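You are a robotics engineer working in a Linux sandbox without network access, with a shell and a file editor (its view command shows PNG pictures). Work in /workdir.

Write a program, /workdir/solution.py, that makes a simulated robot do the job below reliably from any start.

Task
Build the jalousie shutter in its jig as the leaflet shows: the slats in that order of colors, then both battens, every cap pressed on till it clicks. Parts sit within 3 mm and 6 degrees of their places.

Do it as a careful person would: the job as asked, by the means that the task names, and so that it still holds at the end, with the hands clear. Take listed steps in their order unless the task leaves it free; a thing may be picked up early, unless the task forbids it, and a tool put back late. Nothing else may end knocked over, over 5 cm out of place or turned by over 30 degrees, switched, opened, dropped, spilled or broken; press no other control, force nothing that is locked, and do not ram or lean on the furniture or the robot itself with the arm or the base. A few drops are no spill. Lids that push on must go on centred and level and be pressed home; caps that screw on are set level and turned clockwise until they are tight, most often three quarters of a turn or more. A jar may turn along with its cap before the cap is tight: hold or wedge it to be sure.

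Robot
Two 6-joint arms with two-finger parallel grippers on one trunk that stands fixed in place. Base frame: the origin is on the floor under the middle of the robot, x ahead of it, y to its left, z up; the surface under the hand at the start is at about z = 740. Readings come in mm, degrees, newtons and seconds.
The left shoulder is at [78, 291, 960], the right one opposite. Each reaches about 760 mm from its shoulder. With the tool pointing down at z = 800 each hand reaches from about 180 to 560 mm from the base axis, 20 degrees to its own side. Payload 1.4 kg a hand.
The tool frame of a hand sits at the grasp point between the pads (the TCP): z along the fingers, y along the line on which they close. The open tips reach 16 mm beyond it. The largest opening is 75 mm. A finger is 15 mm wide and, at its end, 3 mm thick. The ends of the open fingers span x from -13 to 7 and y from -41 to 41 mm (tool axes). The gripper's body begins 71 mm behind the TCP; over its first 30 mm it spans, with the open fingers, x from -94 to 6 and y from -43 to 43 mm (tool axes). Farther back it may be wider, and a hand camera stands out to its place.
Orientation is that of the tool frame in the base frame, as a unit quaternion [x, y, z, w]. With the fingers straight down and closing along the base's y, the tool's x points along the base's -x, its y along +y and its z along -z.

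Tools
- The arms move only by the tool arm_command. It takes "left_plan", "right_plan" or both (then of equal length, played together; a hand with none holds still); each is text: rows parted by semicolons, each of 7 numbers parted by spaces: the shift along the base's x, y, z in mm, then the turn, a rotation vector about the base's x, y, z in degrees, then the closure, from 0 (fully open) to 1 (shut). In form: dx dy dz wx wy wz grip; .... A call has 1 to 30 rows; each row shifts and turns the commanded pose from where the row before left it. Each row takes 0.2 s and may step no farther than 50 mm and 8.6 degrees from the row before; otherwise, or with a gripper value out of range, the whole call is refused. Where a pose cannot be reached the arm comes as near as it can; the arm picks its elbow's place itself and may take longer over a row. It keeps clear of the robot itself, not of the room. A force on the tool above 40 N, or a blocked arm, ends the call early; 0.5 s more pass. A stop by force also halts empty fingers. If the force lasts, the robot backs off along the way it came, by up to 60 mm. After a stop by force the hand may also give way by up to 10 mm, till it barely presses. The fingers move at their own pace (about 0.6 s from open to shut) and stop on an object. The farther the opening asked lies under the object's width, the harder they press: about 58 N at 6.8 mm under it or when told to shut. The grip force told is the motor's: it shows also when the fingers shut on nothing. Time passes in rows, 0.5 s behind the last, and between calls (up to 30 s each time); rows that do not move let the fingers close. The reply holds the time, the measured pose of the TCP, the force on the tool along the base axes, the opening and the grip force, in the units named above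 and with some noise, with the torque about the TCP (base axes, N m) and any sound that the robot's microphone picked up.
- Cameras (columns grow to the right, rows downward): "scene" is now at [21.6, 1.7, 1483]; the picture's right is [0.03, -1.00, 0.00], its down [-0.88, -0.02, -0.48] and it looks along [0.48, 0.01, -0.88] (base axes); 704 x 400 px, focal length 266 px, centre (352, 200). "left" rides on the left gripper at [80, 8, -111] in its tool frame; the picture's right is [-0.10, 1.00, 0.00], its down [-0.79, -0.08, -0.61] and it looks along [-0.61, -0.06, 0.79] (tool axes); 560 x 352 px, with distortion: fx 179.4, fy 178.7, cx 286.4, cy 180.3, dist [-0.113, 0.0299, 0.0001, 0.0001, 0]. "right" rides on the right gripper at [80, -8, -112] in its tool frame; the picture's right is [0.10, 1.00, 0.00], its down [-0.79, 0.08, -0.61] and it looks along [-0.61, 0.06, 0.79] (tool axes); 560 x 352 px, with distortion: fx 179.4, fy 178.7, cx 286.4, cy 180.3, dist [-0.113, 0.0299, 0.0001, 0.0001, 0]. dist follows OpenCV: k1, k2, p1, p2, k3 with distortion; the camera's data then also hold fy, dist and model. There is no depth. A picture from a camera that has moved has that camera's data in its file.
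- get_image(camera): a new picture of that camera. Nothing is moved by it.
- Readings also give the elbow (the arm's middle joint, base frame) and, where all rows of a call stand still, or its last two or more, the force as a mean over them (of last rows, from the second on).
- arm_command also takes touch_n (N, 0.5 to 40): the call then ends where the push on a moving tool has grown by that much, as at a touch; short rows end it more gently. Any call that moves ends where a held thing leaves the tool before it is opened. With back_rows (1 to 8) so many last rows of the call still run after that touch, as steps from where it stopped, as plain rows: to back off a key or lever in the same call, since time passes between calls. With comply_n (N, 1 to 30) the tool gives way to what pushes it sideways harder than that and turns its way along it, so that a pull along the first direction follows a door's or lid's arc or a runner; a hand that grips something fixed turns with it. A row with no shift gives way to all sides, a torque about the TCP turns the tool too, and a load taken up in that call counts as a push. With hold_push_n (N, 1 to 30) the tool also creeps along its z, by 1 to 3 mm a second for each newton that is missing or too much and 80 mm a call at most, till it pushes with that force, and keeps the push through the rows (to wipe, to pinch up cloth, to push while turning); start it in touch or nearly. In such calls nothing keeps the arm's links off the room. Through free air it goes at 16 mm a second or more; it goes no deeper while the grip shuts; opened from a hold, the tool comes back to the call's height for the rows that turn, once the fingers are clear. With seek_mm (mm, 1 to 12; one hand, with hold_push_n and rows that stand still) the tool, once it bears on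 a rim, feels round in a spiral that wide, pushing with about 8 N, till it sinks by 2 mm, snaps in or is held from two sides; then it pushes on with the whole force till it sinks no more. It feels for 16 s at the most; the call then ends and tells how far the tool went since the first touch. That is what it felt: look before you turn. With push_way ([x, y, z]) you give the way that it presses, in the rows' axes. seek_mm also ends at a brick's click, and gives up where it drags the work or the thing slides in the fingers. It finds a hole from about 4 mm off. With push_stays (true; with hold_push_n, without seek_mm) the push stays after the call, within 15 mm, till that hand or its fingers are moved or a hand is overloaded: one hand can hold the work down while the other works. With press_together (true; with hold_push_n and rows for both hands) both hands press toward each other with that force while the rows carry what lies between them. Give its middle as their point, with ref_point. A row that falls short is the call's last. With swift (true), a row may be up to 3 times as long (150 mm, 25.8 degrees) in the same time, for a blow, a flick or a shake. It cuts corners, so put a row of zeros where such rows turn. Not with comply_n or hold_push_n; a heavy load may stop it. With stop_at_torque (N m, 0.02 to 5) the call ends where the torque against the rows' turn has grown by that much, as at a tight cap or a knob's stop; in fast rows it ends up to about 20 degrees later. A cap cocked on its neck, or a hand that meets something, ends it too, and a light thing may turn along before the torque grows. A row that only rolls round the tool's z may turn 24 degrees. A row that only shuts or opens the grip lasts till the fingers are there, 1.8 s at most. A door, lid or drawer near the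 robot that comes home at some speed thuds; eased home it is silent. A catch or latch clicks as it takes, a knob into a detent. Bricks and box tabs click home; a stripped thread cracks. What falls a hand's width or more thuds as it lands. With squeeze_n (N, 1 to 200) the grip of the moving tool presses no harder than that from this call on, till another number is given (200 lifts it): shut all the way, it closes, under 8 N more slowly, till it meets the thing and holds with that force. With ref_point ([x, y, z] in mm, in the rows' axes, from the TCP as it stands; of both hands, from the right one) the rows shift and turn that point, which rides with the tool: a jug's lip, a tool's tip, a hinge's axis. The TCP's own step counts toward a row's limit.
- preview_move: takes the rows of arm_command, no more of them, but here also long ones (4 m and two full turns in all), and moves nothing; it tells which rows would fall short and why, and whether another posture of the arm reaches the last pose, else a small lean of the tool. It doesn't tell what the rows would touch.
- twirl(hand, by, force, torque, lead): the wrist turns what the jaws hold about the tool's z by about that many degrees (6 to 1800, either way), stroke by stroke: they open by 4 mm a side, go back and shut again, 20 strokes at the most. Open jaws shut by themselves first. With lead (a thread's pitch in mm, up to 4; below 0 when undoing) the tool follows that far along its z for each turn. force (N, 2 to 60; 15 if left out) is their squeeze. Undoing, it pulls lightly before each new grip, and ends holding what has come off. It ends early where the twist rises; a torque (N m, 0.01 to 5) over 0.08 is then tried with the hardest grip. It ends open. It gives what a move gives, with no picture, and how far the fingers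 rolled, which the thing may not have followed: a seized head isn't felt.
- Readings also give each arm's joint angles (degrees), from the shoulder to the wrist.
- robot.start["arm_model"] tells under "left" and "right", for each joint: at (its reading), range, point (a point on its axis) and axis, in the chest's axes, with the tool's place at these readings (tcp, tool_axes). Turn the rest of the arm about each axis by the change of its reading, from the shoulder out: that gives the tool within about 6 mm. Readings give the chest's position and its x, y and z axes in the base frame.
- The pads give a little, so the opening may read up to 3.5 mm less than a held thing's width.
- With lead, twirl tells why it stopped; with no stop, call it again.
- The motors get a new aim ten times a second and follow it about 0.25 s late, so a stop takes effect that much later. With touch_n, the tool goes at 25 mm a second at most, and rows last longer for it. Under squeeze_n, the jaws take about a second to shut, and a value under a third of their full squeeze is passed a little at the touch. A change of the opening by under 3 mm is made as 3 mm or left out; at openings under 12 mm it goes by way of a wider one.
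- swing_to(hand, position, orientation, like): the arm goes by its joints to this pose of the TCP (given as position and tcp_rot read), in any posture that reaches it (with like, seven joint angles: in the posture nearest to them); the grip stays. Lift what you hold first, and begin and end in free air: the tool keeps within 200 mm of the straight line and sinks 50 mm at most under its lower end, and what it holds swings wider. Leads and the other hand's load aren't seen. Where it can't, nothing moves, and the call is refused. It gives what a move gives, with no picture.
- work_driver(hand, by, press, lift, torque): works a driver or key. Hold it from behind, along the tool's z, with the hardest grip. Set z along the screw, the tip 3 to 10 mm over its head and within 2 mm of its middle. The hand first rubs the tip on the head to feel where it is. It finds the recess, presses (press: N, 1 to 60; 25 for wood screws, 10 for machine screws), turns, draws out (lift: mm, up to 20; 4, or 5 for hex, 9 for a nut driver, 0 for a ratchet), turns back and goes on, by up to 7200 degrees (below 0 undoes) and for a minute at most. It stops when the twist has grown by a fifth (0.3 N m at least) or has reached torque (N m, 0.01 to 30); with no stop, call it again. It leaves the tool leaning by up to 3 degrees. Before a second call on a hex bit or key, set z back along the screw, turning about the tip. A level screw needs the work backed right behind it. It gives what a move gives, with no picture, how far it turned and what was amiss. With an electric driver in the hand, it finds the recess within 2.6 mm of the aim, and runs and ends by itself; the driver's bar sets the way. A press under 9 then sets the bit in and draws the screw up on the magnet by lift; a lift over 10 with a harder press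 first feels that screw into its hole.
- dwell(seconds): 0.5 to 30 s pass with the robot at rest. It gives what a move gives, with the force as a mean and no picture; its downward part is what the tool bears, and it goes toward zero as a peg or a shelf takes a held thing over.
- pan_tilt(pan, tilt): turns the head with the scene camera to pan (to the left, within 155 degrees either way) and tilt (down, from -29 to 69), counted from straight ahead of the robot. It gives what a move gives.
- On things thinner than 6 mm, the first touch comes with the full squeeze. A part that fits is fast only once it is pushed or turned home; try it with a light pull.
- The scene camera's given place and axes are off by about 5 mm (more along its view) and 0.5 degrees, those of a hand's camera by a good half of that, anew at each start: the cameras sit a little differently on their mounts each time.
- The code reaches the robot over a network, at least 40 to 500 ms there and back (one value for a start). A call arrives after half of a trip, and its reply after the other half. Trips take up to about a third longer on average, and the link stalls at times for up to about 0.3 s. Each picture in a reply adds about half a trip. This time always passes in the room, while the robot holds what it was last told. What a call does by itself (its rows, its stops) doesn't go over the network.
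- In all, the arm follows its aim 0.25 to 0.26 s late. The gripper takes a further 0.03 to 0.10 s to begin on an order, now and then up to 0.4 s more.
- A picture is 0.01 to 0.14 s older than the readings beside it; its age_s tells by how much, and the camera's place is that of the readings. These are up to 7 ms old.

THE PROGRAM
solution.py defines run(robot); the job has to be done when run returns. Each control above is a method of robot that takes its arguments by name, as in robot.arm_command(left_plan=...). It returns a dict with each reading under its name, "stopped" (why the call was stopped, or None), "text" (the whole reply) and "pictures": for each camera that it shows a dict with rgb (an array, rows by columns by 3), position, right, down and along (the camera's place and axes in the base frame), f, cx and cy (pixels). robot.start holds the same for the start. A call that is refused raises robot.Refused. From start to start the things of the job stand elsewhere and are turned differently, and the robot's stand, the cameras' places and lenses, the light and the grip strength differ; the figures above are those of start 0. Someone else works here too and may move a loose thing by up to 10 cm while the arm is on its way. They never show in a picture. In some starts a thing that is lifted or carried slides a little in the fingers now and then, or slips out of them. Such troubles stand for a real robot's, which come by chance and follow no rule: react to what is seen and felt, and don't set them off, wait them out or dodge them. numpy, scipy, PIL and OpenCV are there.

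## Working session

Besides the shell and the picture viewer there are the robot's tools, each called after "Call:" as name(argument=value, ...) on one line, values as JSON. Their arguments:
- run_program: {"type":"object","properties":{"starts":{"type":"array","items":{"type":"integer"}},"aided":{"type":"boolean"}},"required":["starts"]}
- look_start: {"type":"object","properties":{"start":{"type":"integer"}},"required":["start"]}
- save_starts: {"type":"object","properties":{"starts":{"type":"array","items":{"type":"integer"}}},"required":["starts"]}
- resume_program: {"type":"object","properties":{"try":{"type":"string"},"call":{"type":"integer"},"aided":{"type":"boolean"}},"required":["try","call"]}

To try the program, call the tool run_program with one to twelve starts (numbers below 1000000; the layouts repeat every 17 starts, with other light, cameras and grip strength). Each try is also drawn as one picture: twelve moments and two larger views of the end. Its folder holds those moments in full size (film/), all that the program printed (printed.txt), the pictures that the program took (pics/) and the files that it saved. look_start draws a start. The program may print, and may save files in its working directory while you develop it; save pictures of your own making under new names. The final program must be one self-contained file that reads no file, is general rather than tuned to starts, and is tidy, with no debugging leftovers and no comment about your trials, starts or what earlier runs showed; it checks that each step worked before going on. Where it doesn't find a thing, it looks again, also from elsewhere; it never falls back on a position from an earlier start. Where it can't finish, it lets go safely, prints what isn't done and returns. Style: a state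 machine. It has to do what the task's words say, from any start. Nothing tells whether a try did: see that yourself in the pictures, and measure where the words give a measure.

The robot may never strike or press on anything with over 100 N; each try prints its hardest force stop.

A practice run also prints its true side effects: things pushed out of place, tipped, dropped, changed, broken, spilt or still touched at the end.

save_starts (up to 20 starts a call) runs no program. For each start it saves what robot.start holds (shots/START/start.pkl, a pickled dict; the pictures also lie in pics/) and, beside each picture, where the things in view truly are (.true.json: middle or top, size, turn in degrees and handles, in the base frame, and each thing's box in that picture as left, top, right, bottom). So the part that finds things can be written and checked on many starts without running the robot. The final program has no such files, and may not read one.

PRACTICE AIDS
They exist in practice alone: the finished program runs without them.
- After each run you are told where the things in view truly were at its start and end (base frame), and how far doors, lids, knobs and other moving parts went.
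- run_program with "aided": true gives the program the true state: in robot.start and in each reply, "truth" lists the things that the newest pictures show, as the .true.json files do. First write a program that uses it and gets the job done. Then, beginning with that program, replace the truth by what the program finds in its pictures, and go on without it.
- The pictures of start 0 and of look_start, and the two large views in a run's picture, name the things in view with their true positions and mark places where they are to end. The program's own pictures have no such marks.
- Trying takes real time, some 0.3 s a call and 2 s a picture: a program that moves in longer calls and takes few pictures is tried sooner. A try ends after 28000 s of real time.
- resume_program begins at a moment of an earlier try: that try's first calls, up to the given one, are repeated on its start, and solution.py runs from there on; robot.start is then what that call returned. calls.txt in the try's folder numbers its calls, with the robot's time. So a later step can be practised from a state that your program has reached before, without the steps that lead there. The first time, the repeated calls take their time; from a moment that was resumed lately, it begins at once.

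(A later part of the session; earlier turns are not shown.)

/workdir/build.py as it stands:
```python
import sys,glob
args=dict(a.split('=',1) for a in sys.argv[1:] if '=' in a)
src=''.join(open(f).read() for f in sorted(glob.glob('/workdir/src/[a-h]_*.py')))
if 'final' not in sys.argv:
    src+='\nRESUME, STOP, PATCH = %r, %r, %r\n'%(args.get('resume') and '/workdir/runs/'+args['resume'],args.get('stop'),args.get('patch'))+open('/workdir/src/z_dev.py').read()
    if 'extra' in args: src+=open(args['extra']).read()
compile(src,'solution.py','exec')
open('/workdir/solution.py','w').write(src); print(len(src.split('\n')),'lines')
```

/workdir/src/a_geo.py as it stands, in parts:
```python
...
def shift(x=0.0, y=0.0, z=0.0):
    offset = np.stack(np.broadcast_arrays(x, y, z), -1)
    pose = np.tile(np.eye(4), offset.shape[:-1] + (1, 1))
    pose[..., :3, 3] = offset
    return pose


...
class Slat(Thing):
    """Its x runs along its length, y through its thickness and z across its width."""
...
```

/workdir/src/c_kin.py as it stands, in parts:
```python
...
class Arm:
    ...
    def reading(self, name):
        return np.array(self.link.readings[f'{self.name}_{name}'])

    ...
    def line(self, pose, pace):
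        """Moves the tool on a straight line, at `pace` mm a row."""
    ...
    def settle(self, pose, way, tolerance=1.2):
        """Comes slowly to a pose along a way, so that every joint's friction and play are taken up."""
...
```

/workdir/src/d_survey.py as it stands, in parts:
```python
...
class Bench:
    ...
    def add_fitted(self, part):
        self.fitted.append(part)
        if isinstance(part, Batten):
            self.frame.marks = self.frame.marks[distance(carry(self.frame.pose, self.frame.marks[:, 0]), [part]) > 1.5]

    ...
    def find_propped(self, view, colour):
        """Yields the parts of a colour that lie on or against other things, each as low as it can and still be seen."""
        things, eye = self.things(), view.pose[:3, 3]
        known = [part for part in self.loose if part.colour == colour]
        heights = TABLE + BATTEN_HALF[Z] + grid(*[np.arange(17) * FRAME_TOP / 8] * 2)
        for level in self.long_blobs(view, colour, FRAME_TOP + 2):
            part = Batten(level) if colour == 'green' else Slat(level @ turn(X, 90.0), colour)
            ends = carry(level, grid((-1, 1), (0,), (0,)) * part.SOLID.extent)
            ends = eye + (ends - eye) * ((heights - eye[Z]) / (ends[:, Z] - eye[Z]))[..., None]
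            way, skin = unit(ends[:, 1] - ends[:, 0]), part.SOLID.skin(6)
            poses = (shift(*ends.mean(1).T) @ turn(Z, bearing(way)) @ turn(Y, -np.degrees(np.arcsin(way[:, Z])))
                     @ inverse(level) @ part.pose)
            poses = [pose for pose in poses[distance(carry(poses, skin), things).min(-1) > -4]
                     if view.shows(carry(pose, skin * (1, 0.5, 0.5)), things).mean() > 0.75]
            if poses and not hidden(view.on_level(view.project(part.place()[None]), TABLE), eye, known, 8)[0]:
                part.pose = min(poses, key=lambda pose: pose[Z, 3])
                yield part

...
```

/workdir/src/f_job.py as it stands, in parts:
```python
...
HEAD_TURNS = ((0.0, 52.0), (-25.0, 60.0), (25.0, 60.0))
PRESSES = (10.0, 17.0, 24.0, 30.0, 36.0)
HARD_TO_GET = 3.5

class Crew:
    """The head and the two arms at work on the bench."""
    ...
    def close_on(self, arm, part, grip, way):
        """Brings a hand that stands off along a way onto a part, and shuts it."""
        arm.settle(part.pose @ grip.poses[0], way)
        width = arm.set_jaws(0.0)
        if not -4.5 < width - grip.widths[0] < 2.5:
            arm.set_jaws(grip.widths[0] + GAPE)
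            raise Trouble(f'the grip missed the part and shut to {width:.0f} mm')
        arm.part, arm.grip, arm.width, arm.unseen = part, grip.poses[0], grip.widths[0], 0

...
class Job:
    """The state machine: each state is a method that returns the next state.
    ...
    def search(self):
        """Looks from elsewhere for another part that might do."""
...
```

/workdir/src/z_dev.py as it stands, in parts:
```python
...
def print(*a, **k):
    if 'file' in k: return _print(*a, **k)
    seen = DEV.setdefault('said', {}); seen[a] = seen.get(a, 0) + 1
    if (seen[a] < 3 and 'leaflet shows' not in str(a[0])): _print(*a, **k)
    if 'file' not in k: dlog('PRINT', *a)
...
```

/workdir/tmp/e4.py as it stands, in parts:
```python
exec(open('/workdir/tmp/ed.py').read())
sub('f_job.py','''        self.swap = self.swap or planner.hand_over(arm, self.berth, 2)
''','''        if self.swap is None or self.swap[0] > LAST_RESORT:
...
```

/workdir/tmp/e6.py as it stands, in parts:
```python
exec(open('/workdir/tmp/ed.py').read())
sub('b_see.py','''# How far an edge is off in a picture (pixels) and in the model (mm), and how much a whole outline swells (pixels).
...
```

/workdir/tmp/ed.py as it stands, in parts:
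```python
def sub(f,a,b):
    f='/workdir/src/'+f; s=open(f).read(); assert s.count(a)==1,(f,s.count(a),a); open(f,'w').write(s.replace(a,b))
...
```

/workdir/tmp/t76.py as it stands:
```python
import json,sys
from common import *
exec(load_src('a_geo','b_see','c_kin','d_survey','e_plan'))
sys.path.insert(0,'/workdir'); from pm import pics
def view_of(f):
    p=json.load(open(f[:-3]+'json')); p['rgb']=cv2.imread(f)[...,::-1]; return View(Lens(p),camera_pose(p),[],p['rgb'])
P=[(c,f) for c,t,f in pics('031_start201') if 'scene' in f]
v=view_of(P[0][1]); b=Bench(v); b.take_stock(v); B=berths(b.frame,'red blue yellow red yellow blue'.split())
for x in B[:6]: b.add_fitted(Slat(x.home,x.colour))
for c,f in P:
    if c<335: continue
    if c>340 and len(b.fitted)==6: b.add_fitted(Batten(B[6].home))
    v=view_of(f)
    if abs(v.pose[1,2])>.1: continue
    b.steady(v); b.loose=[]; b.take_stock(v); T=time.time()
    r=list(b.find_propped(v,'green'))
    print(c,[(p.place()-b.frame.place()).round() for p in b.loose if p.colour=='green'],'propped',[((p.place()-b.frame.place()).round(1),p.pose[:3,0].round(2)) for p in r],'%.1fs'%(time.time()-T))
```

```bash
cd /workdir/tmp; python3 - <<'E'
exec(open('/workdir/tmp/ed.py').read())
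sub('d_survey.py',"things).min(-1) > -4]","things).min(-1) > -2.5]")
E
OMP_NUM_THREADS=1 python3 t76.py | head -5; cat ../src/c_kin.py
```

```text
335 [array([ -57., -312.,    4.])] propped [(array([-38.7, -48.2,  51.5]), array([-0.06,  1.  ,  0.  ]))] 2.6s
384 [] propped [(array([-38.7, -48.3,  51.5]), array([-0.06,  1.  ,  0.  ]))] 0.8s
388 [] propped [(array([-39.1, -44.8,  51.5]), array([ 0.07, -1.  ,  0.  ]))] 0.8s
424 [] propped [(array([-39.7, -44.8,  51.5]), array([ 0.07, -1.  ,  0.  ]))] 0.8s
428 [] propped [(array([-43.6, -39.1,  51.5]), array([-0.1,  1. ,  0. ]))] 0.8s


# ---------------------------------------------------------------- the arm's shape

UPPER_ARM, FOREARM, WRIST_LINK, ELBOW_BEND = 264.0, 252.24, 74.0, 13.76
TOOL_OFFSET = np.array([44.0, 0.0, 166.3])
JOINT_RANGE = np.array([[-148, 78], [-88, 118], [0, 160], [-88, 88], [10, 170], [-118, 118]], float)
STRAIGHTEST_ELBOW, LONGEST_SPAN = 20.0, 515.0
FULL_OPENING = 75.0


def shoulder(side):
    return np.array([60.0, -300.0 * side, 960.0])


def chain(side, joints):
    """The poses of the six joints and of the tool; `side` is 1 for the right arm and -1 for the left."""
    q = np.moveaxis(joints, -1, 0)
    steps = [shift(*shoulder(side)) @ turn(Z, side * q[0]),
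             shift(20.0) @ turn(Y, q[1]),
             shift(z=UPPER_ARM) @ turn(Y, q[2] - ELBOW_BEND),
             shift(z=FOREARM) @ turn(Y, q[3] + ELBOW_BEND - 90),
             shift(WRIST_LINK) @ turn(Z, side * (90 - q[4])),
             turn(X, side * q[5]),
             turn(Y, 90.0) @ shift(*TOOL_OFFSET)]
    return np.stack(list(itertools.accumulate(steps, np.matmul)), -3)


def joint_axes(side, frames):
    return np.stack([frames[..., k, :3, axis] * sign for k, (axis, sign) in
                     enumerate([(Z, side), (Y, 1), (Y, 1), (Y, 1), (Z, -side), (X, side)])], -2)


def jacobian(side, joints):
    """The tool's shift and turn for a degree of each joint."""
    frames = chain(side, joints)
    axes = joint_axes(side, frames)
    shifts = np.cross(axes, frames[..., 6:, :3, 3] - frames[..., :6, :3, 3]) * np.radians(1)
    return np.swapaxes(np.concatenate([shifts, axes], -1), -1, -2)


def solve_joints(side, pose):
    """The joint angles for a pose of the tool, and the distance from shoulder to wrist."""
    wrist = pose[..., :3, 3] - pose[..., :3, :3] @ TOOL_OFFSET - shoulder(side)
    yaw = bearing(wrist)
    hand = turn(Z, -yaw) @ pose @ turn(Y, -90.0)
    pitch = np.arctan2(-hand[..., Z, X], hand[..., X, X])
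    out = np.hypot(wrist[..., X], wrist[..., Y]) - WRIST_LINK * np.cos(pitch) - 20.0
    up = wrist[..., Z] + WRIST_LINK * np.sin(pitch)
    span = np.hypot(out, up)
    bend = np.arccos(np.clip((span ** 2 - UPPER_ARM ** 2 - FOREARM ** 2) / (2 * UPPER_ARM * FOREARM), -1, 1))
    lift = np.degrees(np.arctan2(out, up) - np.arctan2(FOREARM * np.sin(bend), UPPER_ARM + FOREARM * np.cos(bend)))
    elbow = np.degrees(bend) + ELBOW_BEND
    swivel = np.degrees(np.arcsin(np.clip(hand[..., Y, X], -1, 1)))
    roll = np.degrees(np.arctan2(-hand[..., Y, Z], hand[..., Y, Y]))
    return np.stack([side * yaw, lift, elbow, np.degrees(pitch) - lift - elbow + 90,
                     90 - side * swivel, side * roll], -1), span


def gravity_load(side, joints):
    """Roughly the torque, in N m, that the arm's own weight puts on each joint."""
    frames = chain(side, joints)
    places = frames[..., :3, 3]
    centres = np.stack([(places[..., 1, :] + places[..., 2, :]) / 2, (places[..., 2, :] + places[..., 3, :]) / 2,
                        places[..., 4, :], carry(frames[..., 6, :, :], np.array([[-35.0, 0, -100]]))[..., 0, :]], -2)
    weights = np.array([15.0, 10.0, 7.0, 8.0]) * (np.array([1, 2, 3, 5]) >= np.arange(6)[:, None])
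    levers = weights @ centres - weights.sum(1)[:, None] * places[..., :6, :]
    return (np.cross(levers, (0, 0, -0.001)) * joint_axes(side, frames)).sum(-1)


def finger(side):
    """The tip, the shank and the root of a shut finger, in the tool's axes."""
    end, waist = grid((-3, 6), (0, 3.5 * side), (16,)), grid((-20, 6), (0, 6.5 * side), (-6,))
    root = grid((-62, 6), (side, 26 * side), (-58,))
    return [Solid(np.vstack([end, waist])), Solid(np.vstack([waist, root])), box((-90, 6), (0, 26 * side), (-71, -58))]


def camera_body(side):
    """A hand's camera and its strut, in the tool's axes."""
    strut = [end + grid((-4, 4), (-4, 4), (-4, 4)) for end in ((-15, 0, -140), (84, -8 * side, -126))]
    return [Solid(carry(MOUNTS[side], grid((-11, 11), (-11, 11), (-22, 0)))), Solid(np.vstack(strut))]


def skin(solids, spacings, margins):
    """Rows of a point on these solids and the distance that it has to keep from things."""
    clouds = [solid.skin(spacing) for solid, spacing in zip(solids, spacings)]
    return np.vstack([np.c_[cloud, np.full(len(cloud), margin)] for cloud, margin in zip(clouds, margins)])


MOUNTS = {side: shift(80.0, -7.9 * side, -111.5) @ turn(Z, 90 - 5.6 * side) @ turn(X, -37.75) for side in (1, -1)}
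FINGERS = {side: finger(side) for side in (1, -1)}
PALM = [box((-94, 6), (-45, 45), (-101, -63)), lathe([(33, -101), (33, -195)], x=-44.0, facets=8)]
CAMERA = {side: camera_body(side) for side in (1, -1)}
LINKS = {1: box((-40, 40), (-40, 40), (-30, UPPER_ARM + 30)), 2: box((-60, 35), (-38, 38), (-30, FOREARM + 25)),
         3: box((-30, WRIST_LINK + 30), (-38, 38), (-35, 60))}
ROUND_WRIST = box((-55, WRIST_LINK + 55), (-63, 63), (-60, 85))
FINGER_SKIN = skin(FINGERS[1], (7, 16, 35), (0.0, 1.5, 5.0))
PALM_SKIN = {side: skin(PALM + CAMERA[side], (35, 40, 14, 20), (6.0, 10.0, 1.5, 3.0)) for side in (1, -1)}
LINK_SKIN = {joint: solid.skin(55 if joint == 1 else 32) for joint, solid in LINKS.items()}


class Jaws(Thing):
    """The outline of the wide open gripper, as the camera on it sees it."""

    def __init__(self, side):
        super().__init__([], np.eye(4), 'black')
        jaw = np.array([((6.5, 40.35, 11.6), (6.5, 42.5, -0.55), (0, -1, 0)),
                        ((6.5, 43.45, -9.3), (6.5, 50.15, -25.7), (0, -1, 0)),
                        ((-12.9, 37.15, 5.3), (-35.1, 38.35, -19.4), (0, 1, 0))])
        palm = np.array([((5.7, 9, -63.6), (5.7, 24, -63.6), (0, 0, -1)),
                         ((5.7, -3, -71.4), (5.7, -13, -71.3), (0, 0, -1))])
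        lines = np.vstack([jaw, jaw * (1, -1, 1), palm * (1, -side, 1)])
        self.marks = np.array([(point, unit(b - a), inward)
                               for a, b, inward in lines for point in np.linspace(a, b, 10)])

    def edges(self, eye):
        return self.marks


# ---------------------------------------------------------------- the arm's errors

class Calibration:
    """A Kalman filter for where the links truly are, given what the motors read."""
    BASE, OFFSET, SAG, PLAY, TOOL, PASSING = range(6)
    SPREAD = np.array([(10, 10, 3, 0.4, 0.6, 0.8), (1.5,) * 6, (0.001, 0.05, 0.05, 0.5, 0.5, 0.5), (0.06,) * 6,
                       (2, 2, 2, 0.6, 0.6, 0.6), (0.15, 0.06, 0.06, 0.12, 0.1, 0.1)])

    def __init__(self, side):
        self.side, self.mount = side, MOUNTS[side]
        self.state = np.zeros((6, 6))
        self.state[self.PLAY] = 0.15, 0.07, 0.03, 0.05, 0.08, 0.05
        self.covariance = np.diag(self.SPREAD.ravel() ** 2)

    def error(self, joints, sense):
        """By how much the links differ from the motors, which last turned in the given sense."""
        state = self.state
        return (state[self.OFFSET] + state[self.SAG] * gravity_load(self.side, joints)
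                - state[self.PLAY] * sense + state[self.PASSING])

    def ends(self):
        """The corrections at the arm's base and at its tool."""
        middle = shift(550.0, 0.0, TABLE)
        return moved(middle, self.state[self.BASE]) @ inverse(middle), moved(np.eye(4), self.state[self.TOOL])

    def frames(self, angles):
        base, tool = self.ends()
        frames = base @ chain(self.side, angles)
        frames[..., 6, :, :] = frames[..., 6, :, :] @ tool
        return frames

    def solve(self, poses):
        """The links' angles for poses of the tool, and how many degrees or mm these leave to the limits."""
        base, tool = self.ends()
        angles, span = solve_joints(self.side, inverse(base) @ poses @ inverse(tool))
        joints = angles - self.state[self.OFFSET]
        slack = np.minimum(joints - JOINT_RANGE[:, 0], JOINT_RANGE[:, 1] - joints).min(-1)
        return angles, np.minimum(slack, LONGEST_SPAN - span)

    def camera(self, joints, sense):
        return self.frames(joints + self.error(joints, sense))[6] @ self.mount

    def slopes(self, joints, sense):
        """How the camera's pose changes with each number of the state."""
        state, camera, columns = self.state, self.camera(joints, sense), []
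        for change in np.eye(36).reshape(36, 6, 6) * 0.01:
            self.state = state + change
            columns.append(difference(camera, self.camera(joints, sense)) * 100)
        self.state = state
        return np.array(columns).T

    def travel(self, degrees):
        """Lets the errors that pass with each move fade."""
        keep = np.ones((6, 6))
        keep[self.PASSING] = np.exp(-(degrees + degrees.mean()) / 12)
        self.state = self.state * keep
        keep = keep.ravel()
        self.covariance = self.covariance * np.outer(keep, keep) + np.diag(self.SPREAD.ravel() ** 2 * (1 - keep ** 2))

    def doubt(self, joints, sense):
        slopes = self.slopes(joints, sense)
        return slopes @ self.covariance @ slopes.T

    def learn(self, joints, sense, fit):
        start, prior = self.state, inverse(self.covariance)
        for _ in range(2):
            slopes = self.slopes(joints, sense)
            miss = difference(self.camera(joints, sense), fit.pose) + slopes @ (self.state - start).ravel()
            self.covariance = inverse(prior + slopes.T @ fit.information @ slopes)
            self.state = start + (self.covariance @ slopes.T @ (fit.information @ miss + fit.pull)).reshape(6, 6)

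    def find_mount(self, lens, pictures):
        """Finds where the camera sits on the hand; in the brightest of several pictures only the gripper is dark."""
        view = View(lens, MOUNTS[self.side], [], np.max(pictures, 0))
        fit = best_fit(view, [(view, Jaws(self.side))], [], spread(view, (3, 3, 3, 0.3, 0.3, 0.3)), 0.93, 20)
        if fit.share < 0.7:
            raise Trouble('the fingers are not seen clearly')
        self.mount = view.pose


# ---------------------------------------------------------------- moving an arm

class Trouble(Exception):
    """A step did not work out."""


class Link:
    """The robot, its latest readings, and whether it has heard something click."""

    def __init__(self, robot):
        self.robot, self.readings, self.clicked = robot, robot.start, False

    def ask(self, control, **arguments):
        try:
            reply = getattr(self.robot, control)(**arguments)
        except self.robot.Refused as refusal:
            raise Trouble(f'{control} was refused: {refusal}') from refusal
        self.clicked |= bool(re.search('heard:.*(snap|click)', reply['text']))
        return reply

    def call(self, control, **arguments):
        self.readings = self.ask(control, **arguments)
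        return self.readings

    def picture(self, camera):
        return self.ask('get_image', camera=camera)['pictures'][camera]


class Arm:
    """Leads the links along paths, making up for the joints' friction, play and softness."""
    STIFFNESS = np.radians([400.0, 400.0, 400.0, 18.0, 18.0, 18.0])

    def __init__(self, link, name):
        self.link, self.name, self.side = link, name, 1 if name == 'right' else -1
        self.calibration, self.lens = Calibration(self.side), Lens(link.readings['pictures'][name])
        self.friction, self.bias, self.sense = np.array([0.12, 0.42, 0.35, 0.8, 0.55, 0.52]), np.zeros(6), np.ones(6)
        self.opening, self.part, self.grip, self.width, self.unseen = FULL_OPENING, None, None, 0.0, 0
        self.order = self.joints = self.aim = self.turning_point = self.haven = self.adrift = None
        self.restart()

    def reading(self, name):
        return np.array(self.link.readings[f'{self.name}_{name}'])

    def read_pose(self):
        pose = shift(*self.reading('position'))
        pose[:3, :3] = Rotation.from_quat(self.reading('tcp_rot')).as_matrix()
        return pose

    def restart(self):
        """Goes on from the measured pose, where the robot's own aim is not known."""
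        self.order, self.adrift = self.read_pose(), True
        self.joints = solve_joints(self.side, self.order)[0]
        self.aim = self.turning_point = self.angles()
        self.carry_part()

    def take_aim(self):
        """Tells the robot its aim outright; later rows then count from a known pose."""
        place, quaternion = self.order[:3, 3].tolist(), Rotation.from_matrix(self.order[:3, :3]).as_quat().tolist()
        self.adrift = False
        if self.link.call('swing_to', hand=self.name, position=place, orientation=quaternion)['stopped']:
            self.restart()

    def angles(self):
        return self.joints + self.calibration.error(self.joints, self.sense)

    def tool(self):
        return self.calibration.frames(self.angles())[6]

    def lag(self, way):
        """How far the tool has stayed behind its aim."""
        return (self.calibration.frames(self.aim)[6] - self.tool())[:3, 3] @ way

    def holds(self):
        return self.part is not None and self.reading('grip_width') > self.width - 5

    def learn(self, fit):
        """Corrects the calibration by a fit of the camera's pose."""
        before = self.angles()
        self.calibration.learn(self.joints, self.sense, fit)
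        change = self.angles() - before
        self.aim, self.turning_point = self.aim + change, self.turning_point + change
        self.carry_part()

    def hand(self, tool, opening):
        fingers = [Thing(FINGERS[side], tool @ shift(y=side * opening / 2)) for side in (1, -1)]
        return fingers + [Thing(PALM, tool), Thing(CAMERA[self.side], tool)]

    def body(self, angles=None, opening=None):
        """The arm as things: two fingers, the palm, the camera, the links, and the room that the wrist claims."""
        frames = self.calibration.frames(self.angles() if angles is None else angles)
        return (self.hand(frames[6], self.reading('grip_width') if opening is None else opening)
                + [Thing([solid], frames[joint]) for joint, solid in (LINKS | {3: ROUND_WRIST}).items()])

    def skin(self, tools, openings):
        """Points on the hand at each of these poses and openings, and the distance that each has to keep."""
        jaw = FINGER_SKIN[:, :3] + np.multiply.outer(openings, (0, 0.5, 0))[..., None, :]
        palm = PALM_SKIN[self.side]
        points = [carry(tools, jaw), carry(tools, jaw * (1, -1, 1)), carry(tools, palm[:, :3])]
        return np.concatenate(points, -2), np.r_[FINGER_SKIN[:, 3], FINGER_SKIN[:, 3], palm[:, 3]]

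    def send(self, orders):
        """Plays poses in the robot's own reckoning, which counts in tenths."""
        rows = []
        for order in orders:
            length, angle = gap(self.order, order)
            for pieces in range(int(max(length / 48, angle / 8.3)) + 1, 0, -1):
                step = (difference(self.order, order) / pieces).round(1)
                rows.append(' '.join(f'{value:.1f}' for value in step) + f' {1 - self.opening / FULL_OPENING:.2f}')
                self.order = moved(self.order, step)
        for first in range(0, len(rows), 30):
            reply = self.link.call('arm_command', **{f'{self.name}_plan': ';'.join(rows[first:first + 30])})
            if reply['stopped'] or 'out of reach' in reply['text']:
                self.restart()
                raise Trouble(reply['stopped'] or f'the {self.name} arm has fallen short')
        self.joints = solve_joints(self.side, self.read_pose())[0]
        self.carry_part()
        if self.part and not self.holds():
            raise Trouble('the part has left the fingers')

    def carry_part(self):
        if self.part:
            self.part.pose = self.tool() @ inverse(self.grip)

    def follow(self, path, rest=2, push=(0.0, 0.0, 0.0)):
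        """Leads the links through a path of angles, a row for each, bearing down with `push` newtons."""
        orders = []
        for angles in path:
            ahead = (angles - self.turning_point) * self.sense
            self.sense = np.where(ahead < -0.08, -self.sense, self.sense)
            self.turning_point = np.where((ahead > 0) | (ahead < -0.08), angles, self.turning_point)
            self.calibration.travel(np.abs(angles - self.aim))
            self.aim, joints = angles, angles - self.calibration.error(angles, self.sense)
            load = jacobian(self.side, angles)[:3].T @ push / np.radians(1000) / self.STIFFNESS
            order = joints + self.friction * self.sense + self.bias + load
            order[2] = max(order[2], STRAIGHTEST_ELBOW)
            orders.append(chain(self.side, order)[6])
        self.send(orders + orders[-1:] * rest)

    def steps(self, start, goal, pace):
        """Angles that lead straight to the goal, at about `pace` mm a row."""
        tools = self.calibration.frames(np.linspace(start, goal, 6))[:, 6]
        shifts, turns = gap(tools[:-1], tools[1:])
        count = int(max(shifts.max(), turns.max() * 5.5) * 5 / pace) + 1
        return list(np.linspace(start, goal, count + 1)[1:])

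    def sweep_through(self, waypoints):
        """Moves briskly through waypoints in free air and eases into the last, its haven for close work."""
        if self.adrift:
            self.take_aim()
        path, self.haven = [self.aim], None
        for waypoint in waypoints:
            path += self.steps(path[-1], waypoint, 36)
        self.follow(path[1:-1] + [path[-1] + (path[-2] - path[-1]) * share for share in (0.4, 0.15, 0.05, 0)], rest=3)
        self.haven = self.calibration.frames(self.aim)[6]

    def line(self, pose, pace):
        """Moves the tool on a straight line, at `pace` mm a row."""
        start = self.calibration.frames(self.aim)[6]
        step = difference(start, pose)
        count = int(max(norm(step[:3]), norm(step[3:]) * 3) / pace) + 1
        angles, slack = self.calibration.solve(np.array([moved(start, step * (k + 1) / count) for k in range(count)]))
        if slack.min() < -1:
            raise Trouble(f'the {self.name} arm cannot follow a line')
        self.follow(angles)

    def settle(self, pose, way, tolerance=1.2):
        """Comes slowly to a pose along a way, so that every joint's friction and play are taken up."""
        for attempt in range(5):
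            (back, goal), slack = self.calibration.solve(np.array([shift(*-6 * way) @ pose, pose]))
            if slack.min() < -1:
                raise Trouble(f'the {self.name} arm cannot reach its pose')
            lead = np.where(np.abs(goal - back) > 0.1, goal - back, 0.1 * self.sense)
            back = goal - np.sign(lead) * np.maximum(np.abs(lead), 0.35)
            self.follow(self.steps(self.aim, back, 8) + list(np.linspace(back, goal, 5)), rest=1)
            lag = np.clip(self.aim - self.angles(), -1.5, 1.5) * (0.7 if attempt == 0 else 0.45)
            self.bias, self.friction = self.bias + 0.85 * lag, np.clip(self.friction + 0.15 * lag * self.sense, 0.03, 2)
            miss = difference(pose, self.tool())
            if max(norm(np.cross(miss[:3], way)), abs(miss[:3] @ way) / 2, norm(miss[3:]) * 1.3) < tolerance:
                return
        if norm(miss[:3]) > tolerance + 5:
            self.bias = np.zeros(6)
            self.restart()
            raise Trouble(f'the {self.name} arm does not come to its pose')

    def set_jaws(self, opening):
        self.opening = float(np.clip(opening, 0, FULL_OPENING))
        self.send([self.order] * 4)
        return float(self.reading('grip_width'))

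    def snap(self):
        """Takes a picture; its camera's data tell where the motors have come to rest."""
        picture = self.link.picture(self.name)
        self.joints = solve_joints(self.side, camera_pose(picture) @ inverse(MOUNTS[self.side]))[0]
        return picture['rgb']
```

```bash
cd /workdir; cat > tmp/x7.py <<'E'
_crew_init = Crew.__init__
def crew_init(self, robot):
    pics = {n: robot.get_image(camera=n)['pictures'][n] for n in ('left', 'right')}
    robot.start['pictures'] = pics
    _crew_init(self, robot)
Crew.__init__ = crew_init
_read = Job.read_leaflet
def read_leaflet(self):
    r = _read(self)
    for b in self.todo[:6]: self.crew.bench.add_fitted(Slat(b.home, b.colour))
    self.todo = self.todo[6:]
    return r
Job.read_leaflet = read_leaflet
E
python3 build.py extra=tmp/x7.py "stop=self.todo is not None and len(self.todo)<=4"
```

```text
2569 lines
```

Call:
resume_program(try="031_start201", call=334)

```text
start 201: the program ran to its end; ended at 1233 s after 131 calls; force stops 1, the hardest at 40 N; side effects: none; picture: runs/032_start201/film.png
truly, at the start (base frame, mm): blue slat middle [516.0, 359.0, 771.0], turned -85.0 degrees; yellow slat middle [502.0, 519.0, 771.0], turned -85.0 degrees; red slat middle [513.0, 399.0, 771.0], turned -85.0 degrees; yellow slat middle [519.0, 319.0, 771.0], turned -85.0 degrees; blue slat middle [506.0, 479.0, 771.0], turned -85.0 degrees; red slat middle [509.0, 439.0, 771.0], turned -85.0 degrees; green batten middle [585.0, -145.0, 744.0], turned 0.0 degrees; green batten middle [485.0, -230.0, 744.0], turned -2.0 degrees; brass dome cap middle [504.0, -104.0, 747.0], turned 72.0 degrees; brass dome cap middle [398.0, -286.0, 747.0], turned 11.0 degrees; brass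 dome cap middle [591.0, -104.0, 747.0], turned 162.0 degrees; brass dome cap middle [535.0, -314.0, 747.0], turned -148.0 degrees; shutter frame middle [545.0, 80.0, 773.0], turned -90.0 degrees; slat holder middle [511.0, 419.0, 751.0], turned -85.0 degrees
truly, at the end (base frame, mm): blue slat middle [544.0, 171.0, 765.0], turned -90.0 degrees; yellow slat middle [545.0, 63.0, 765.0], turned -90.0 degrees; red slat middle [545.0, 99.0, 765.0], turned 90.0 degrees; yellow slat middle [544.0, 135.0, 765.0], turned -90.0 degrees; blue slat middle [545.0, 27.0, 765.0], turned -90.0 degrees; red slat middle [544.0, -9.0, 765.0], turned -90.0 degrees; green batten middle [627.0, 80.0, 792.0], turned -90.0 degrees; green batten middle [462.0, 80.0, 792.0], turned 90.0 degrees; brass dome cap middle [504.0, -104.0, 747.0], turned 72.0 degrees; brass dome cap middle [398.0, -286.0, 747.0], turned 11.0 degrees; shutter frame middle [545.0, 80.0, 773.0], turned -90.0 degrees; slat holder middle [511.0, 419.0, 751.0], turned -85.0 degrees; leaflet middle [803.0, 151.0, 873.0], turned -76.0 degrees
pick: stopped in row 1 (right hand): the force on the tool passed its limit at 40 N (the readings are from after the stop); the commanded pose is now the measured one
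real 1426 s, robot 1233 s, calls 129
```

```bash
cd /workdir; grep -n "STATE\|PRINT\|chose\|stock\|locate" runs/032_start201/dev.txt | cut -c1-200 | head -70
```

```text
1:[0 0s/948s] STATE find_bench  
8:[5 856s/956s]    stock gr[-60, -311, 5] br[-40, 49, 7] br[46, -184, 7] br[-9, -394, 7] br[-146, -366, 7] br[-39, -28, 7] br[-41, -184, 7] br[-39, 25, 7]
9:[5 856s/956s] STATE calibrate  
85:[44 971s/1102s] STATE read_leaflet  
89:[46 1007s/1129s] PRINT the leaflet shows, from the right: red, blue, yellow, red, yellow, blue
90:[46 1007s/1129s] STATE survey  
94:[48 1014s/1139s]    stock gr[-60, -311, 5] br[46, -183, 7] br[-146, -366, 7] br[-11, -393, 7] br[-42, -184, 7]
95:[48 1014s/1139s] STATE retrieve the far batten 
111:[58 1054s/1178s]     locate True [-38.3 -48.6  50.8] 
112:[58 1054s/1179s] STATE pick the far batten left
117:[60 1068s/1189s]     locate True [-38.4 -48.3  51.1] 
119:[60 1068s/1189s]     locate False [  46.7 -183.2    7. ] 
121:[60 1068s/1189s]     locate False [ -40.7 -184.2    7. ] 
128:[63 1072s/1194s]     locate True [-38.5 -48.3  51.1] 
134:[66 1079s/1204s] STATE carry the far batten left
135:[66 1079s/1204s] STATE present the far batten left
145:[70 1091s/1228s]     locate True [81.3  2.  93.8]  in berth axes [ 1.62  1.16 42.26  0.66 -0.    0.23]
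146:[70 1091s/1228s] STATE align the far batten left
157:[77 1108s/1246s]     locate True [82.4  1.3 71.8]  in berth axes [ 0.86  0.14 20.34  0.07 -0.25 -0.13]
160:[78 1111s/1249s] STATE insert the far batten left
169:[81 1114s/1260s]     locate True [82.7  0.7 58.7]  in berth axes [ 0.26 -0.18  7.16 -0.28  0.12 -0.07]
175:[84 1124s/1277s] STATE check the far batten left
181:[86 1124s/1280s] STATE survey the far batten left
186:[89 1138s/1290s]    stock gr[-59, -311, 5] br[47, -184, 7] br[-146, -366, 7] br[-10, -394, 7] br[-40, -184, 7]
187:[89 1138s/1290s] STATE choose the near batten left
188:[89 1138s/1291s]    chose right [ 481. -220.  744.] pad [-20.   0.   2.] z [ 0.53  0.   -0.85] cost [2.61]
189:[89 1138s/1291s] STATE pick the near batten right
194:[91 1144s/1296s]     locate True [ -57.3 -311.5    4.6] 
196:[91 1144s/1296s]     locate True [  48.5 -184.2    7.1] 
198:[91 1144s/1296s]     locate True [-143.8 -367.6    6.9] 
200:[91 1144s/1296s]     locate True [  -6.5 -394.8    7.5] 
202:[91 1144s/1296s]     locate True [ -39.1 -184.9    7. ] 
209:[94 1150s/1300s]     locate True [ -57.4 -311.8    4.7] 
215:[98 1157s/1305s] PRINT pick: stopped in row 1 (right hand): the force on the tool passed its limit at 40 N (the readings are from after the stop); the commanded pose is now the measured one
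216:[98 1157s/1305s] STATE recover the near batten right
220:[100 1161s/1308s] STATE survey the near batten right
225:[103 1166s/1313s]    stock gr[-59, -310, 5] br[47, -184, 7] br[-146, -366, 7] br[-40, -184, 7] br[-10, -393, 7]
226:[103 1166s/1313s] STATE choose the near batten right
227:[103 1166s/1313s]    chose right [ 482. -218.  744.] pad [0. 0. 2.] z [ 0.64  0.   -0.77] cost [2.72]
228:[103 1166s/1313s] STATE pick the near batten right
233:[105 1173s/1319s]     locate True [ -56.4 -310.1    4.7] 
235:[105 1173s/1319s]     locate True [  48.5 -184.2    7.2] 
237:[105 1173s/1320s]     locate False [-144.4 -366.7    7. ] 
239:[105 1173s/1320s]     locate True [ -38.9 -184.9    7. ] 
241:[105 1173s/1320s]     locate True [  -6.8 -394.3    7.6] 
248:[108 1178s/1325s]     locate True [ -56.4 -310.1    5. ] 
255:[112 1187s/1334s] STATE carry the near batten right
256:[112 1187s/1334s] STATE present the near batten right
266:[116 1199s/1359s]     locate True [-83.9  -0.3  91.5]  in berth axes [ 0.16  1.43 39.96  0.21  0.66  0.28]
267:[116 1199s/1359s] STATE align the near batten right
276:[119 1208s/1376s]     locate True [-83.3  -0.1  69.8]  in berth axes [ 0.35  0.83 18.31 -0.04  0.01  0.02]
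280:[121 1219s/1395s] STATE insert the near batten right
289:[124 1222s/1406s]     locate True [-82.2   0.   59.3]  in berth axes [ 0.44 -0.34  7.8  -0.27 -0.14  0.14]
295:[127 1233s/1423s] STATE check the near batten right
301:[129 1233s/1426s] STATE survey the near batten right
```

View /workdir/runs/032_start201/film.png

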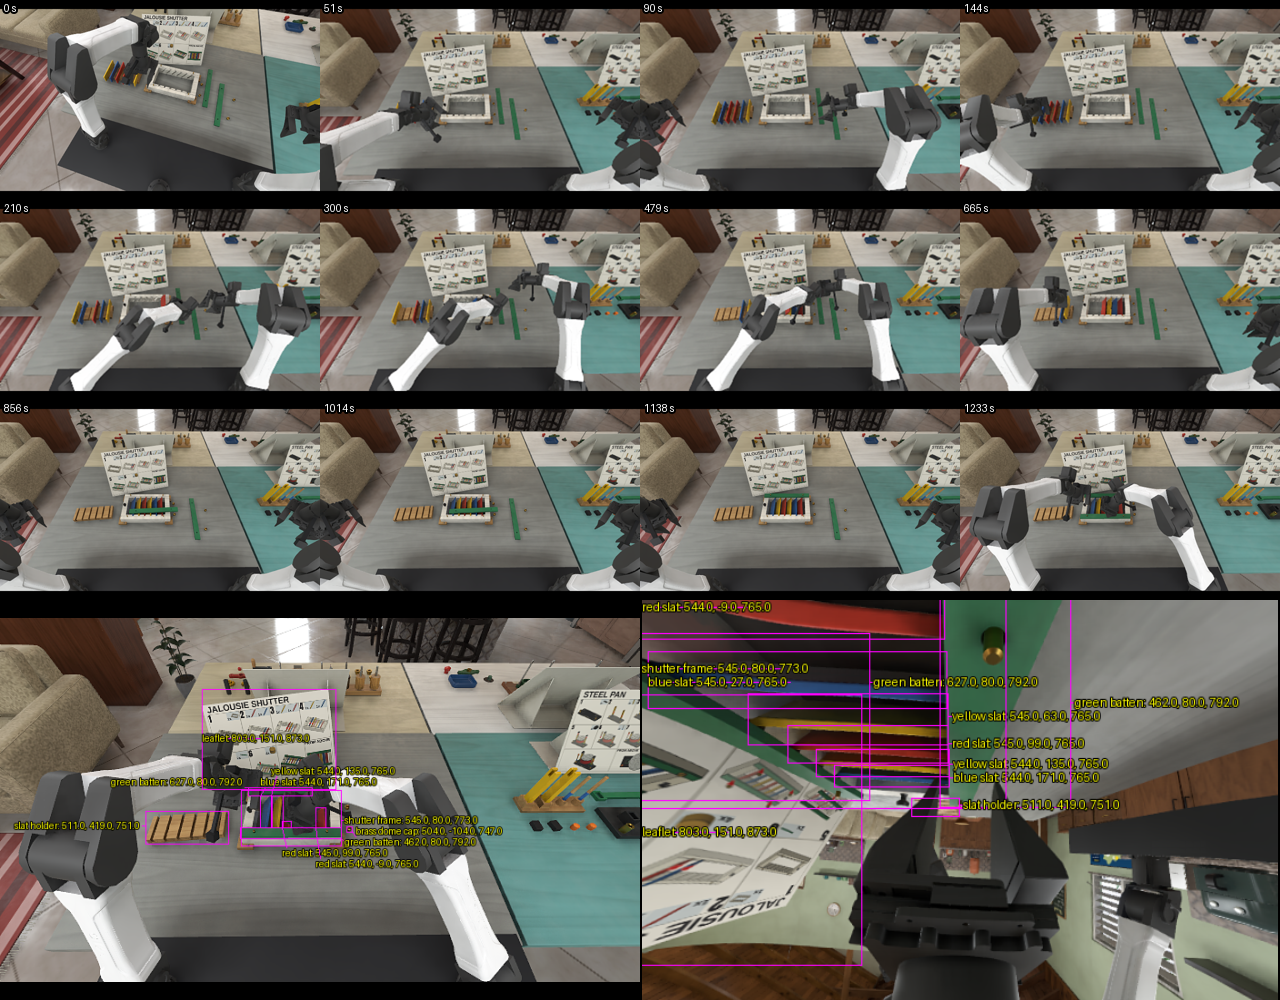

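```bash
cd /workdir; sed -n 203,220p runs/032_start201/dev.txt | cut -c1-260; sed -n 244,255p runs/032_start201/dev.txt | cut -c1-260; grep -l "pick: stopped in row" runs/*/printed.txt; grep -h "passed its limit" runs/0[23]*/printed.txt | cut -c1-60 | sort | uniq -c
```

```text
[92 1148s/1298s]       call arm_command right 7  F [0.2, 0.0, 3.5] w 44.7  
[93 1150s/1299s]       call arm_command right 7  F [-0.2, -0.6, 3.6] w 44.7  
[93 1150s/1299s]     settled right [-1.19  0.19 -1.63 -0.13  0.06 -0.04] q [ 11.  32. 119.  -0.  94.   9.]
[94 1150s/1299s]       picture right
[94 1150s/1300s]     f057 Frame n=130 share=0.74 merit=0.53 [(45, 46), (13, 15), (19, 27), (51, 88)] moved [ 0.14  0.07 -0.33  0.04  0.    0.02] sd [0.4  0.52 0.3  0.07 0.07 0.09]
[94 1150s/1300s]     f058 Batten n=71 share=0.97 merit=0.93 [(71, 73)] moved [-0.1  -0.32  0.02  0.    0.03 -0.01] sd [1.45 0.39 0.67 0.3  0.2  0.16]
[94 1150s/1300s]     locate True [ -57.4 -311.8    4.7] 
[95 1152s/1302s]       call arm_command right 8  F [-3.3, 0.5, 10.2] w 44.7  
[96 1154s/1303s]       call arm_command right 7  F [-4.0, -0.5, 15.5] w 44.7  
[97 1156s/1304s]       call arm_command right 7  F [-3.6, -1.5, 14.1] w 44.7  
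[97 1156s/1304s]     settled right [ 0.37  0.4   0.85 -0.26  0.01  0.04] q [ 11.  35. 119.  -3.  95.   9.]
[98 1157s/1305s]       call arm_command right 4  F [-5.1, -0.9, 1.6] w 29.6 stopped in row 1 (right hand): the force on the tool passed its limit at 40 N (the readings are from after the stop); the commanded pose is now the measured one ['stops so far: 1, the 
[98 1157s/1305s] PRINT pick: stopped in row 1 (right hand): the force on the tool passed its limit at 40 N (the readings are from after the stop); the commanded pose is now the measured one
[98 1157s/1305s] STATE recover the near batten right
[99 1159s/1306s]       call arm_command right 4  F [-2.8, -0.5, 3.2] w 36.7  ['stops so far: 1, the hardest at 40 N']
[100 1161s/1308s]       call arm_command right 8  F [0.7, 0.5, -4.1] w 36.7  ['stops so far: 1, the hardest at 40 N']
[100 1161s/1308s]     line end right [-0.36  1.89 -0.78  0.41  0.57  0.56]
[100 1161s/1308s] STATE survey the near batten right
[107 1178s/1324s]     settled right [ 0.08  1.24 -2.43  0.43 -0.13  0.37] q [ 11.  33. 123. -13.  96.   8.]
[108 1178s/1324s]       picture right
[108 1178s/1325s]     f066 Frame n=95 share=0.86 merit=0.81 [(13, 16), (9, 10), (71, 84)] moved [ 0.41  0.07  0.06  0.06 -0.08 -0.01] sd [0.35 0.53 0.31 0.07 0.07 0.09]
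[108 1178s/1325s]     f067 Batten n=55 share=0.96 merit=0.94 [(55, 57)] moved [ 0.04 -0.03  0.22  0.   -0.02  0.05] sd [1.46 0.35 0.6  0.3  0.2  0.17]
[108 1178s/1325s]     locate True [ -56.4 -310.1    5. ] 
[109 1181s/1327s]       call arm_command right 8  F [-8.4, -2.8, 8.7] w 44.7  ['stops so far: 1, the hardest at 40 N']
[110 1183s/1328s]       call arm_command right 7  F [-4.5, -2.3, 10.5] w 44.7  ['stops so far: 1, the hardest at 40 N']
[110 1183s/1328s]     settled right [ 0.04 -0.6   0.77 -0.25  0.08 -0.09] q [ 11.  36. 123. -15.  96.   8.]
[111 1184s/1330s]       call arm_command right 4  F [-5.7, -1.7, 10.2] w 29.9  ['stops so far: 1, the hardest at 40 N']
[112 1187s/1334s]       call arm_command right 9  F [0.2, 0.4, -4.6] w 29.6  ['stops so far: 1, the hardest at 40 N']
[112 1187s/1334s]     line end right [ 0.65 -0.65  0.86  0.07  0.   -0.21]
[112 1187s/1334s] STATE carry the near batten right
runs/016_start4/printed.txt
runs/019_start1/printed.txt
runs/019_start4/printed.txt
runs/019_start5/printed.txt
runs/021_start8/printed.txt
runs/023_start10/printed.txt
runs/027_start106/printed.txt
runs/029_start123/printed.txt
runs/032_start201/printed.txt
      1 align: stopped in row 16 (left hand): the force on the tool 
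      1 insert: stopped in row 12 (left hand): the force on the tool
      1 insert: stopped in row 2 (left hand): the force on the tool 
      1 pick: stopped in row 1 (right hand): the force on the tool p
      1 pick: stopped in row 6 (left hand): the force on the tool pa
      1 search: stopped in row 28 (left hand): the force on the tool
```

```bash
cd /workdir; cat > tmp/t78.py <<'E'
import re,glob,ast
import numpy as np
rows=[]
for f in sorted(glob.glob('runs/0[23]*/dev.txt')):
    if f<'runs/027': continue
    L=open(f).read().split('\n'); st=None; calls=[]
    for l in L:
        if 'STATE' in l:
            if st and st.startswith('pick') and len(calls)>3:
                # find the shutting call
                for i in range(1,len(calls)):
                    if calls[i][0]=='c' and calls[i][1]==4:
                        pic=max([k for k in range(i) if calls[k][0]=='p'],default=None)
                        if pic is None: break
                        rows.append((f[5:17],st,calls[pic-1][2][2] if calls[pic-1][0]=='c' else 0,calls[i-1][2][2],calls[i][2][2],calls[i][3])); break
            st=l.split('STATE ')[1]; calls=[]
        m=re.search(r'call arm_command \w+ (\d+) .*?F (\[.*?\])',l)
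        if m: calls.append(('c',int(m[1]),ast.literal_eval(m[2]),'limit' in l))
        if ' picture ' in l: calls.append(('p',))
for k in ('slat','batten','cap','table'):
    r=[x for x in rows if k in x[1]]
    a=np.array([x[2:5] for x in r])
    print(k,len(r),'above',np.percentile(a[:,0],[5,50,95]),'at',np.percentile(a[:,1],[5,50,75,90,95,100]),'shut',np.percentile(a[:,2],[5,50,75,90,95,100]))
for x in rows:
    if x[3]>11 or x[4]>18 or x[5]: print(x)
E
python3 tmp/t78.py
```

```text
slat 144 above [1.4   3.3   4.385] at [1.8  3.1  3.8  4.17 4.3  5.  ] shut [1.3   3.25  4.125 4.74  4.985 5.5  ]
batten 54 above [1.6  3.25 4.1 ] at [ 2.495  4.85   7.55   9.89  11.375 15.9  ] shut [ 2.125  4.9    6.25   8.31  10.575 13.6  ]
cap 113 above [1.76 3.2  4.1 ] at [1.9 3.2 3.6 4.1 4.4 6.3] shut [1.66 3.4  4.   4.7  5.22 6.2 ]
table 6 above [2.85  3.5   3.875] at [-0.025  4.3    8.55  16.3   19.5   22.7  ] shut [ 1.875  3.15   8.15  16.    19.2   22.4  ]
('027_start108', 'pick the near batten right', 3.8, 13.0, 12.8, False)
('029_start123', 'pick the near batten right', 2.5, 15.9, 13.6, False)
('030_start134', 'pick the table right', 2.8, 22.7, 22.4, False)
('032_start201', 'pick the near batten right', 3.6, 14.1, 1.6, True)
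```

```bash
cd /workdir; python3 - <<'E'
exec(open('/workdir/tmp/ed.py').read())
sub('f_job.py','''        """Brings a hand that stands off along a way onto a part, and shuts it."""
        arm.settle(part.pose @ grip.poses[0], way)
''','''        """Brings a hand that stands off along a way onto a part, eases off if its tips bear on something, and shuts."""
        tool = part.pose @ grip.poses[0]
        arm.settle(tool, way)
        if arm.reading('force') @ way < -TIP_FORCE:
            arm.line(shift(*-way) @ tool, 1.0)
''')
sub('f_job.py','''PRESSES = (10.0, 17.0, 24.0, 30.0, 36.0)
''','''TIP_FORCE, PRESSES = 11.0, (10.0, 17.0, 24.0, 30.0, 36.0)
''')
E
awk 'length>120{print FILENAME": "FNR}' src/[a-f]_*.py; python3 build.py; cp -r src tmp/src_ctx12
```

```text
2559 lines
```

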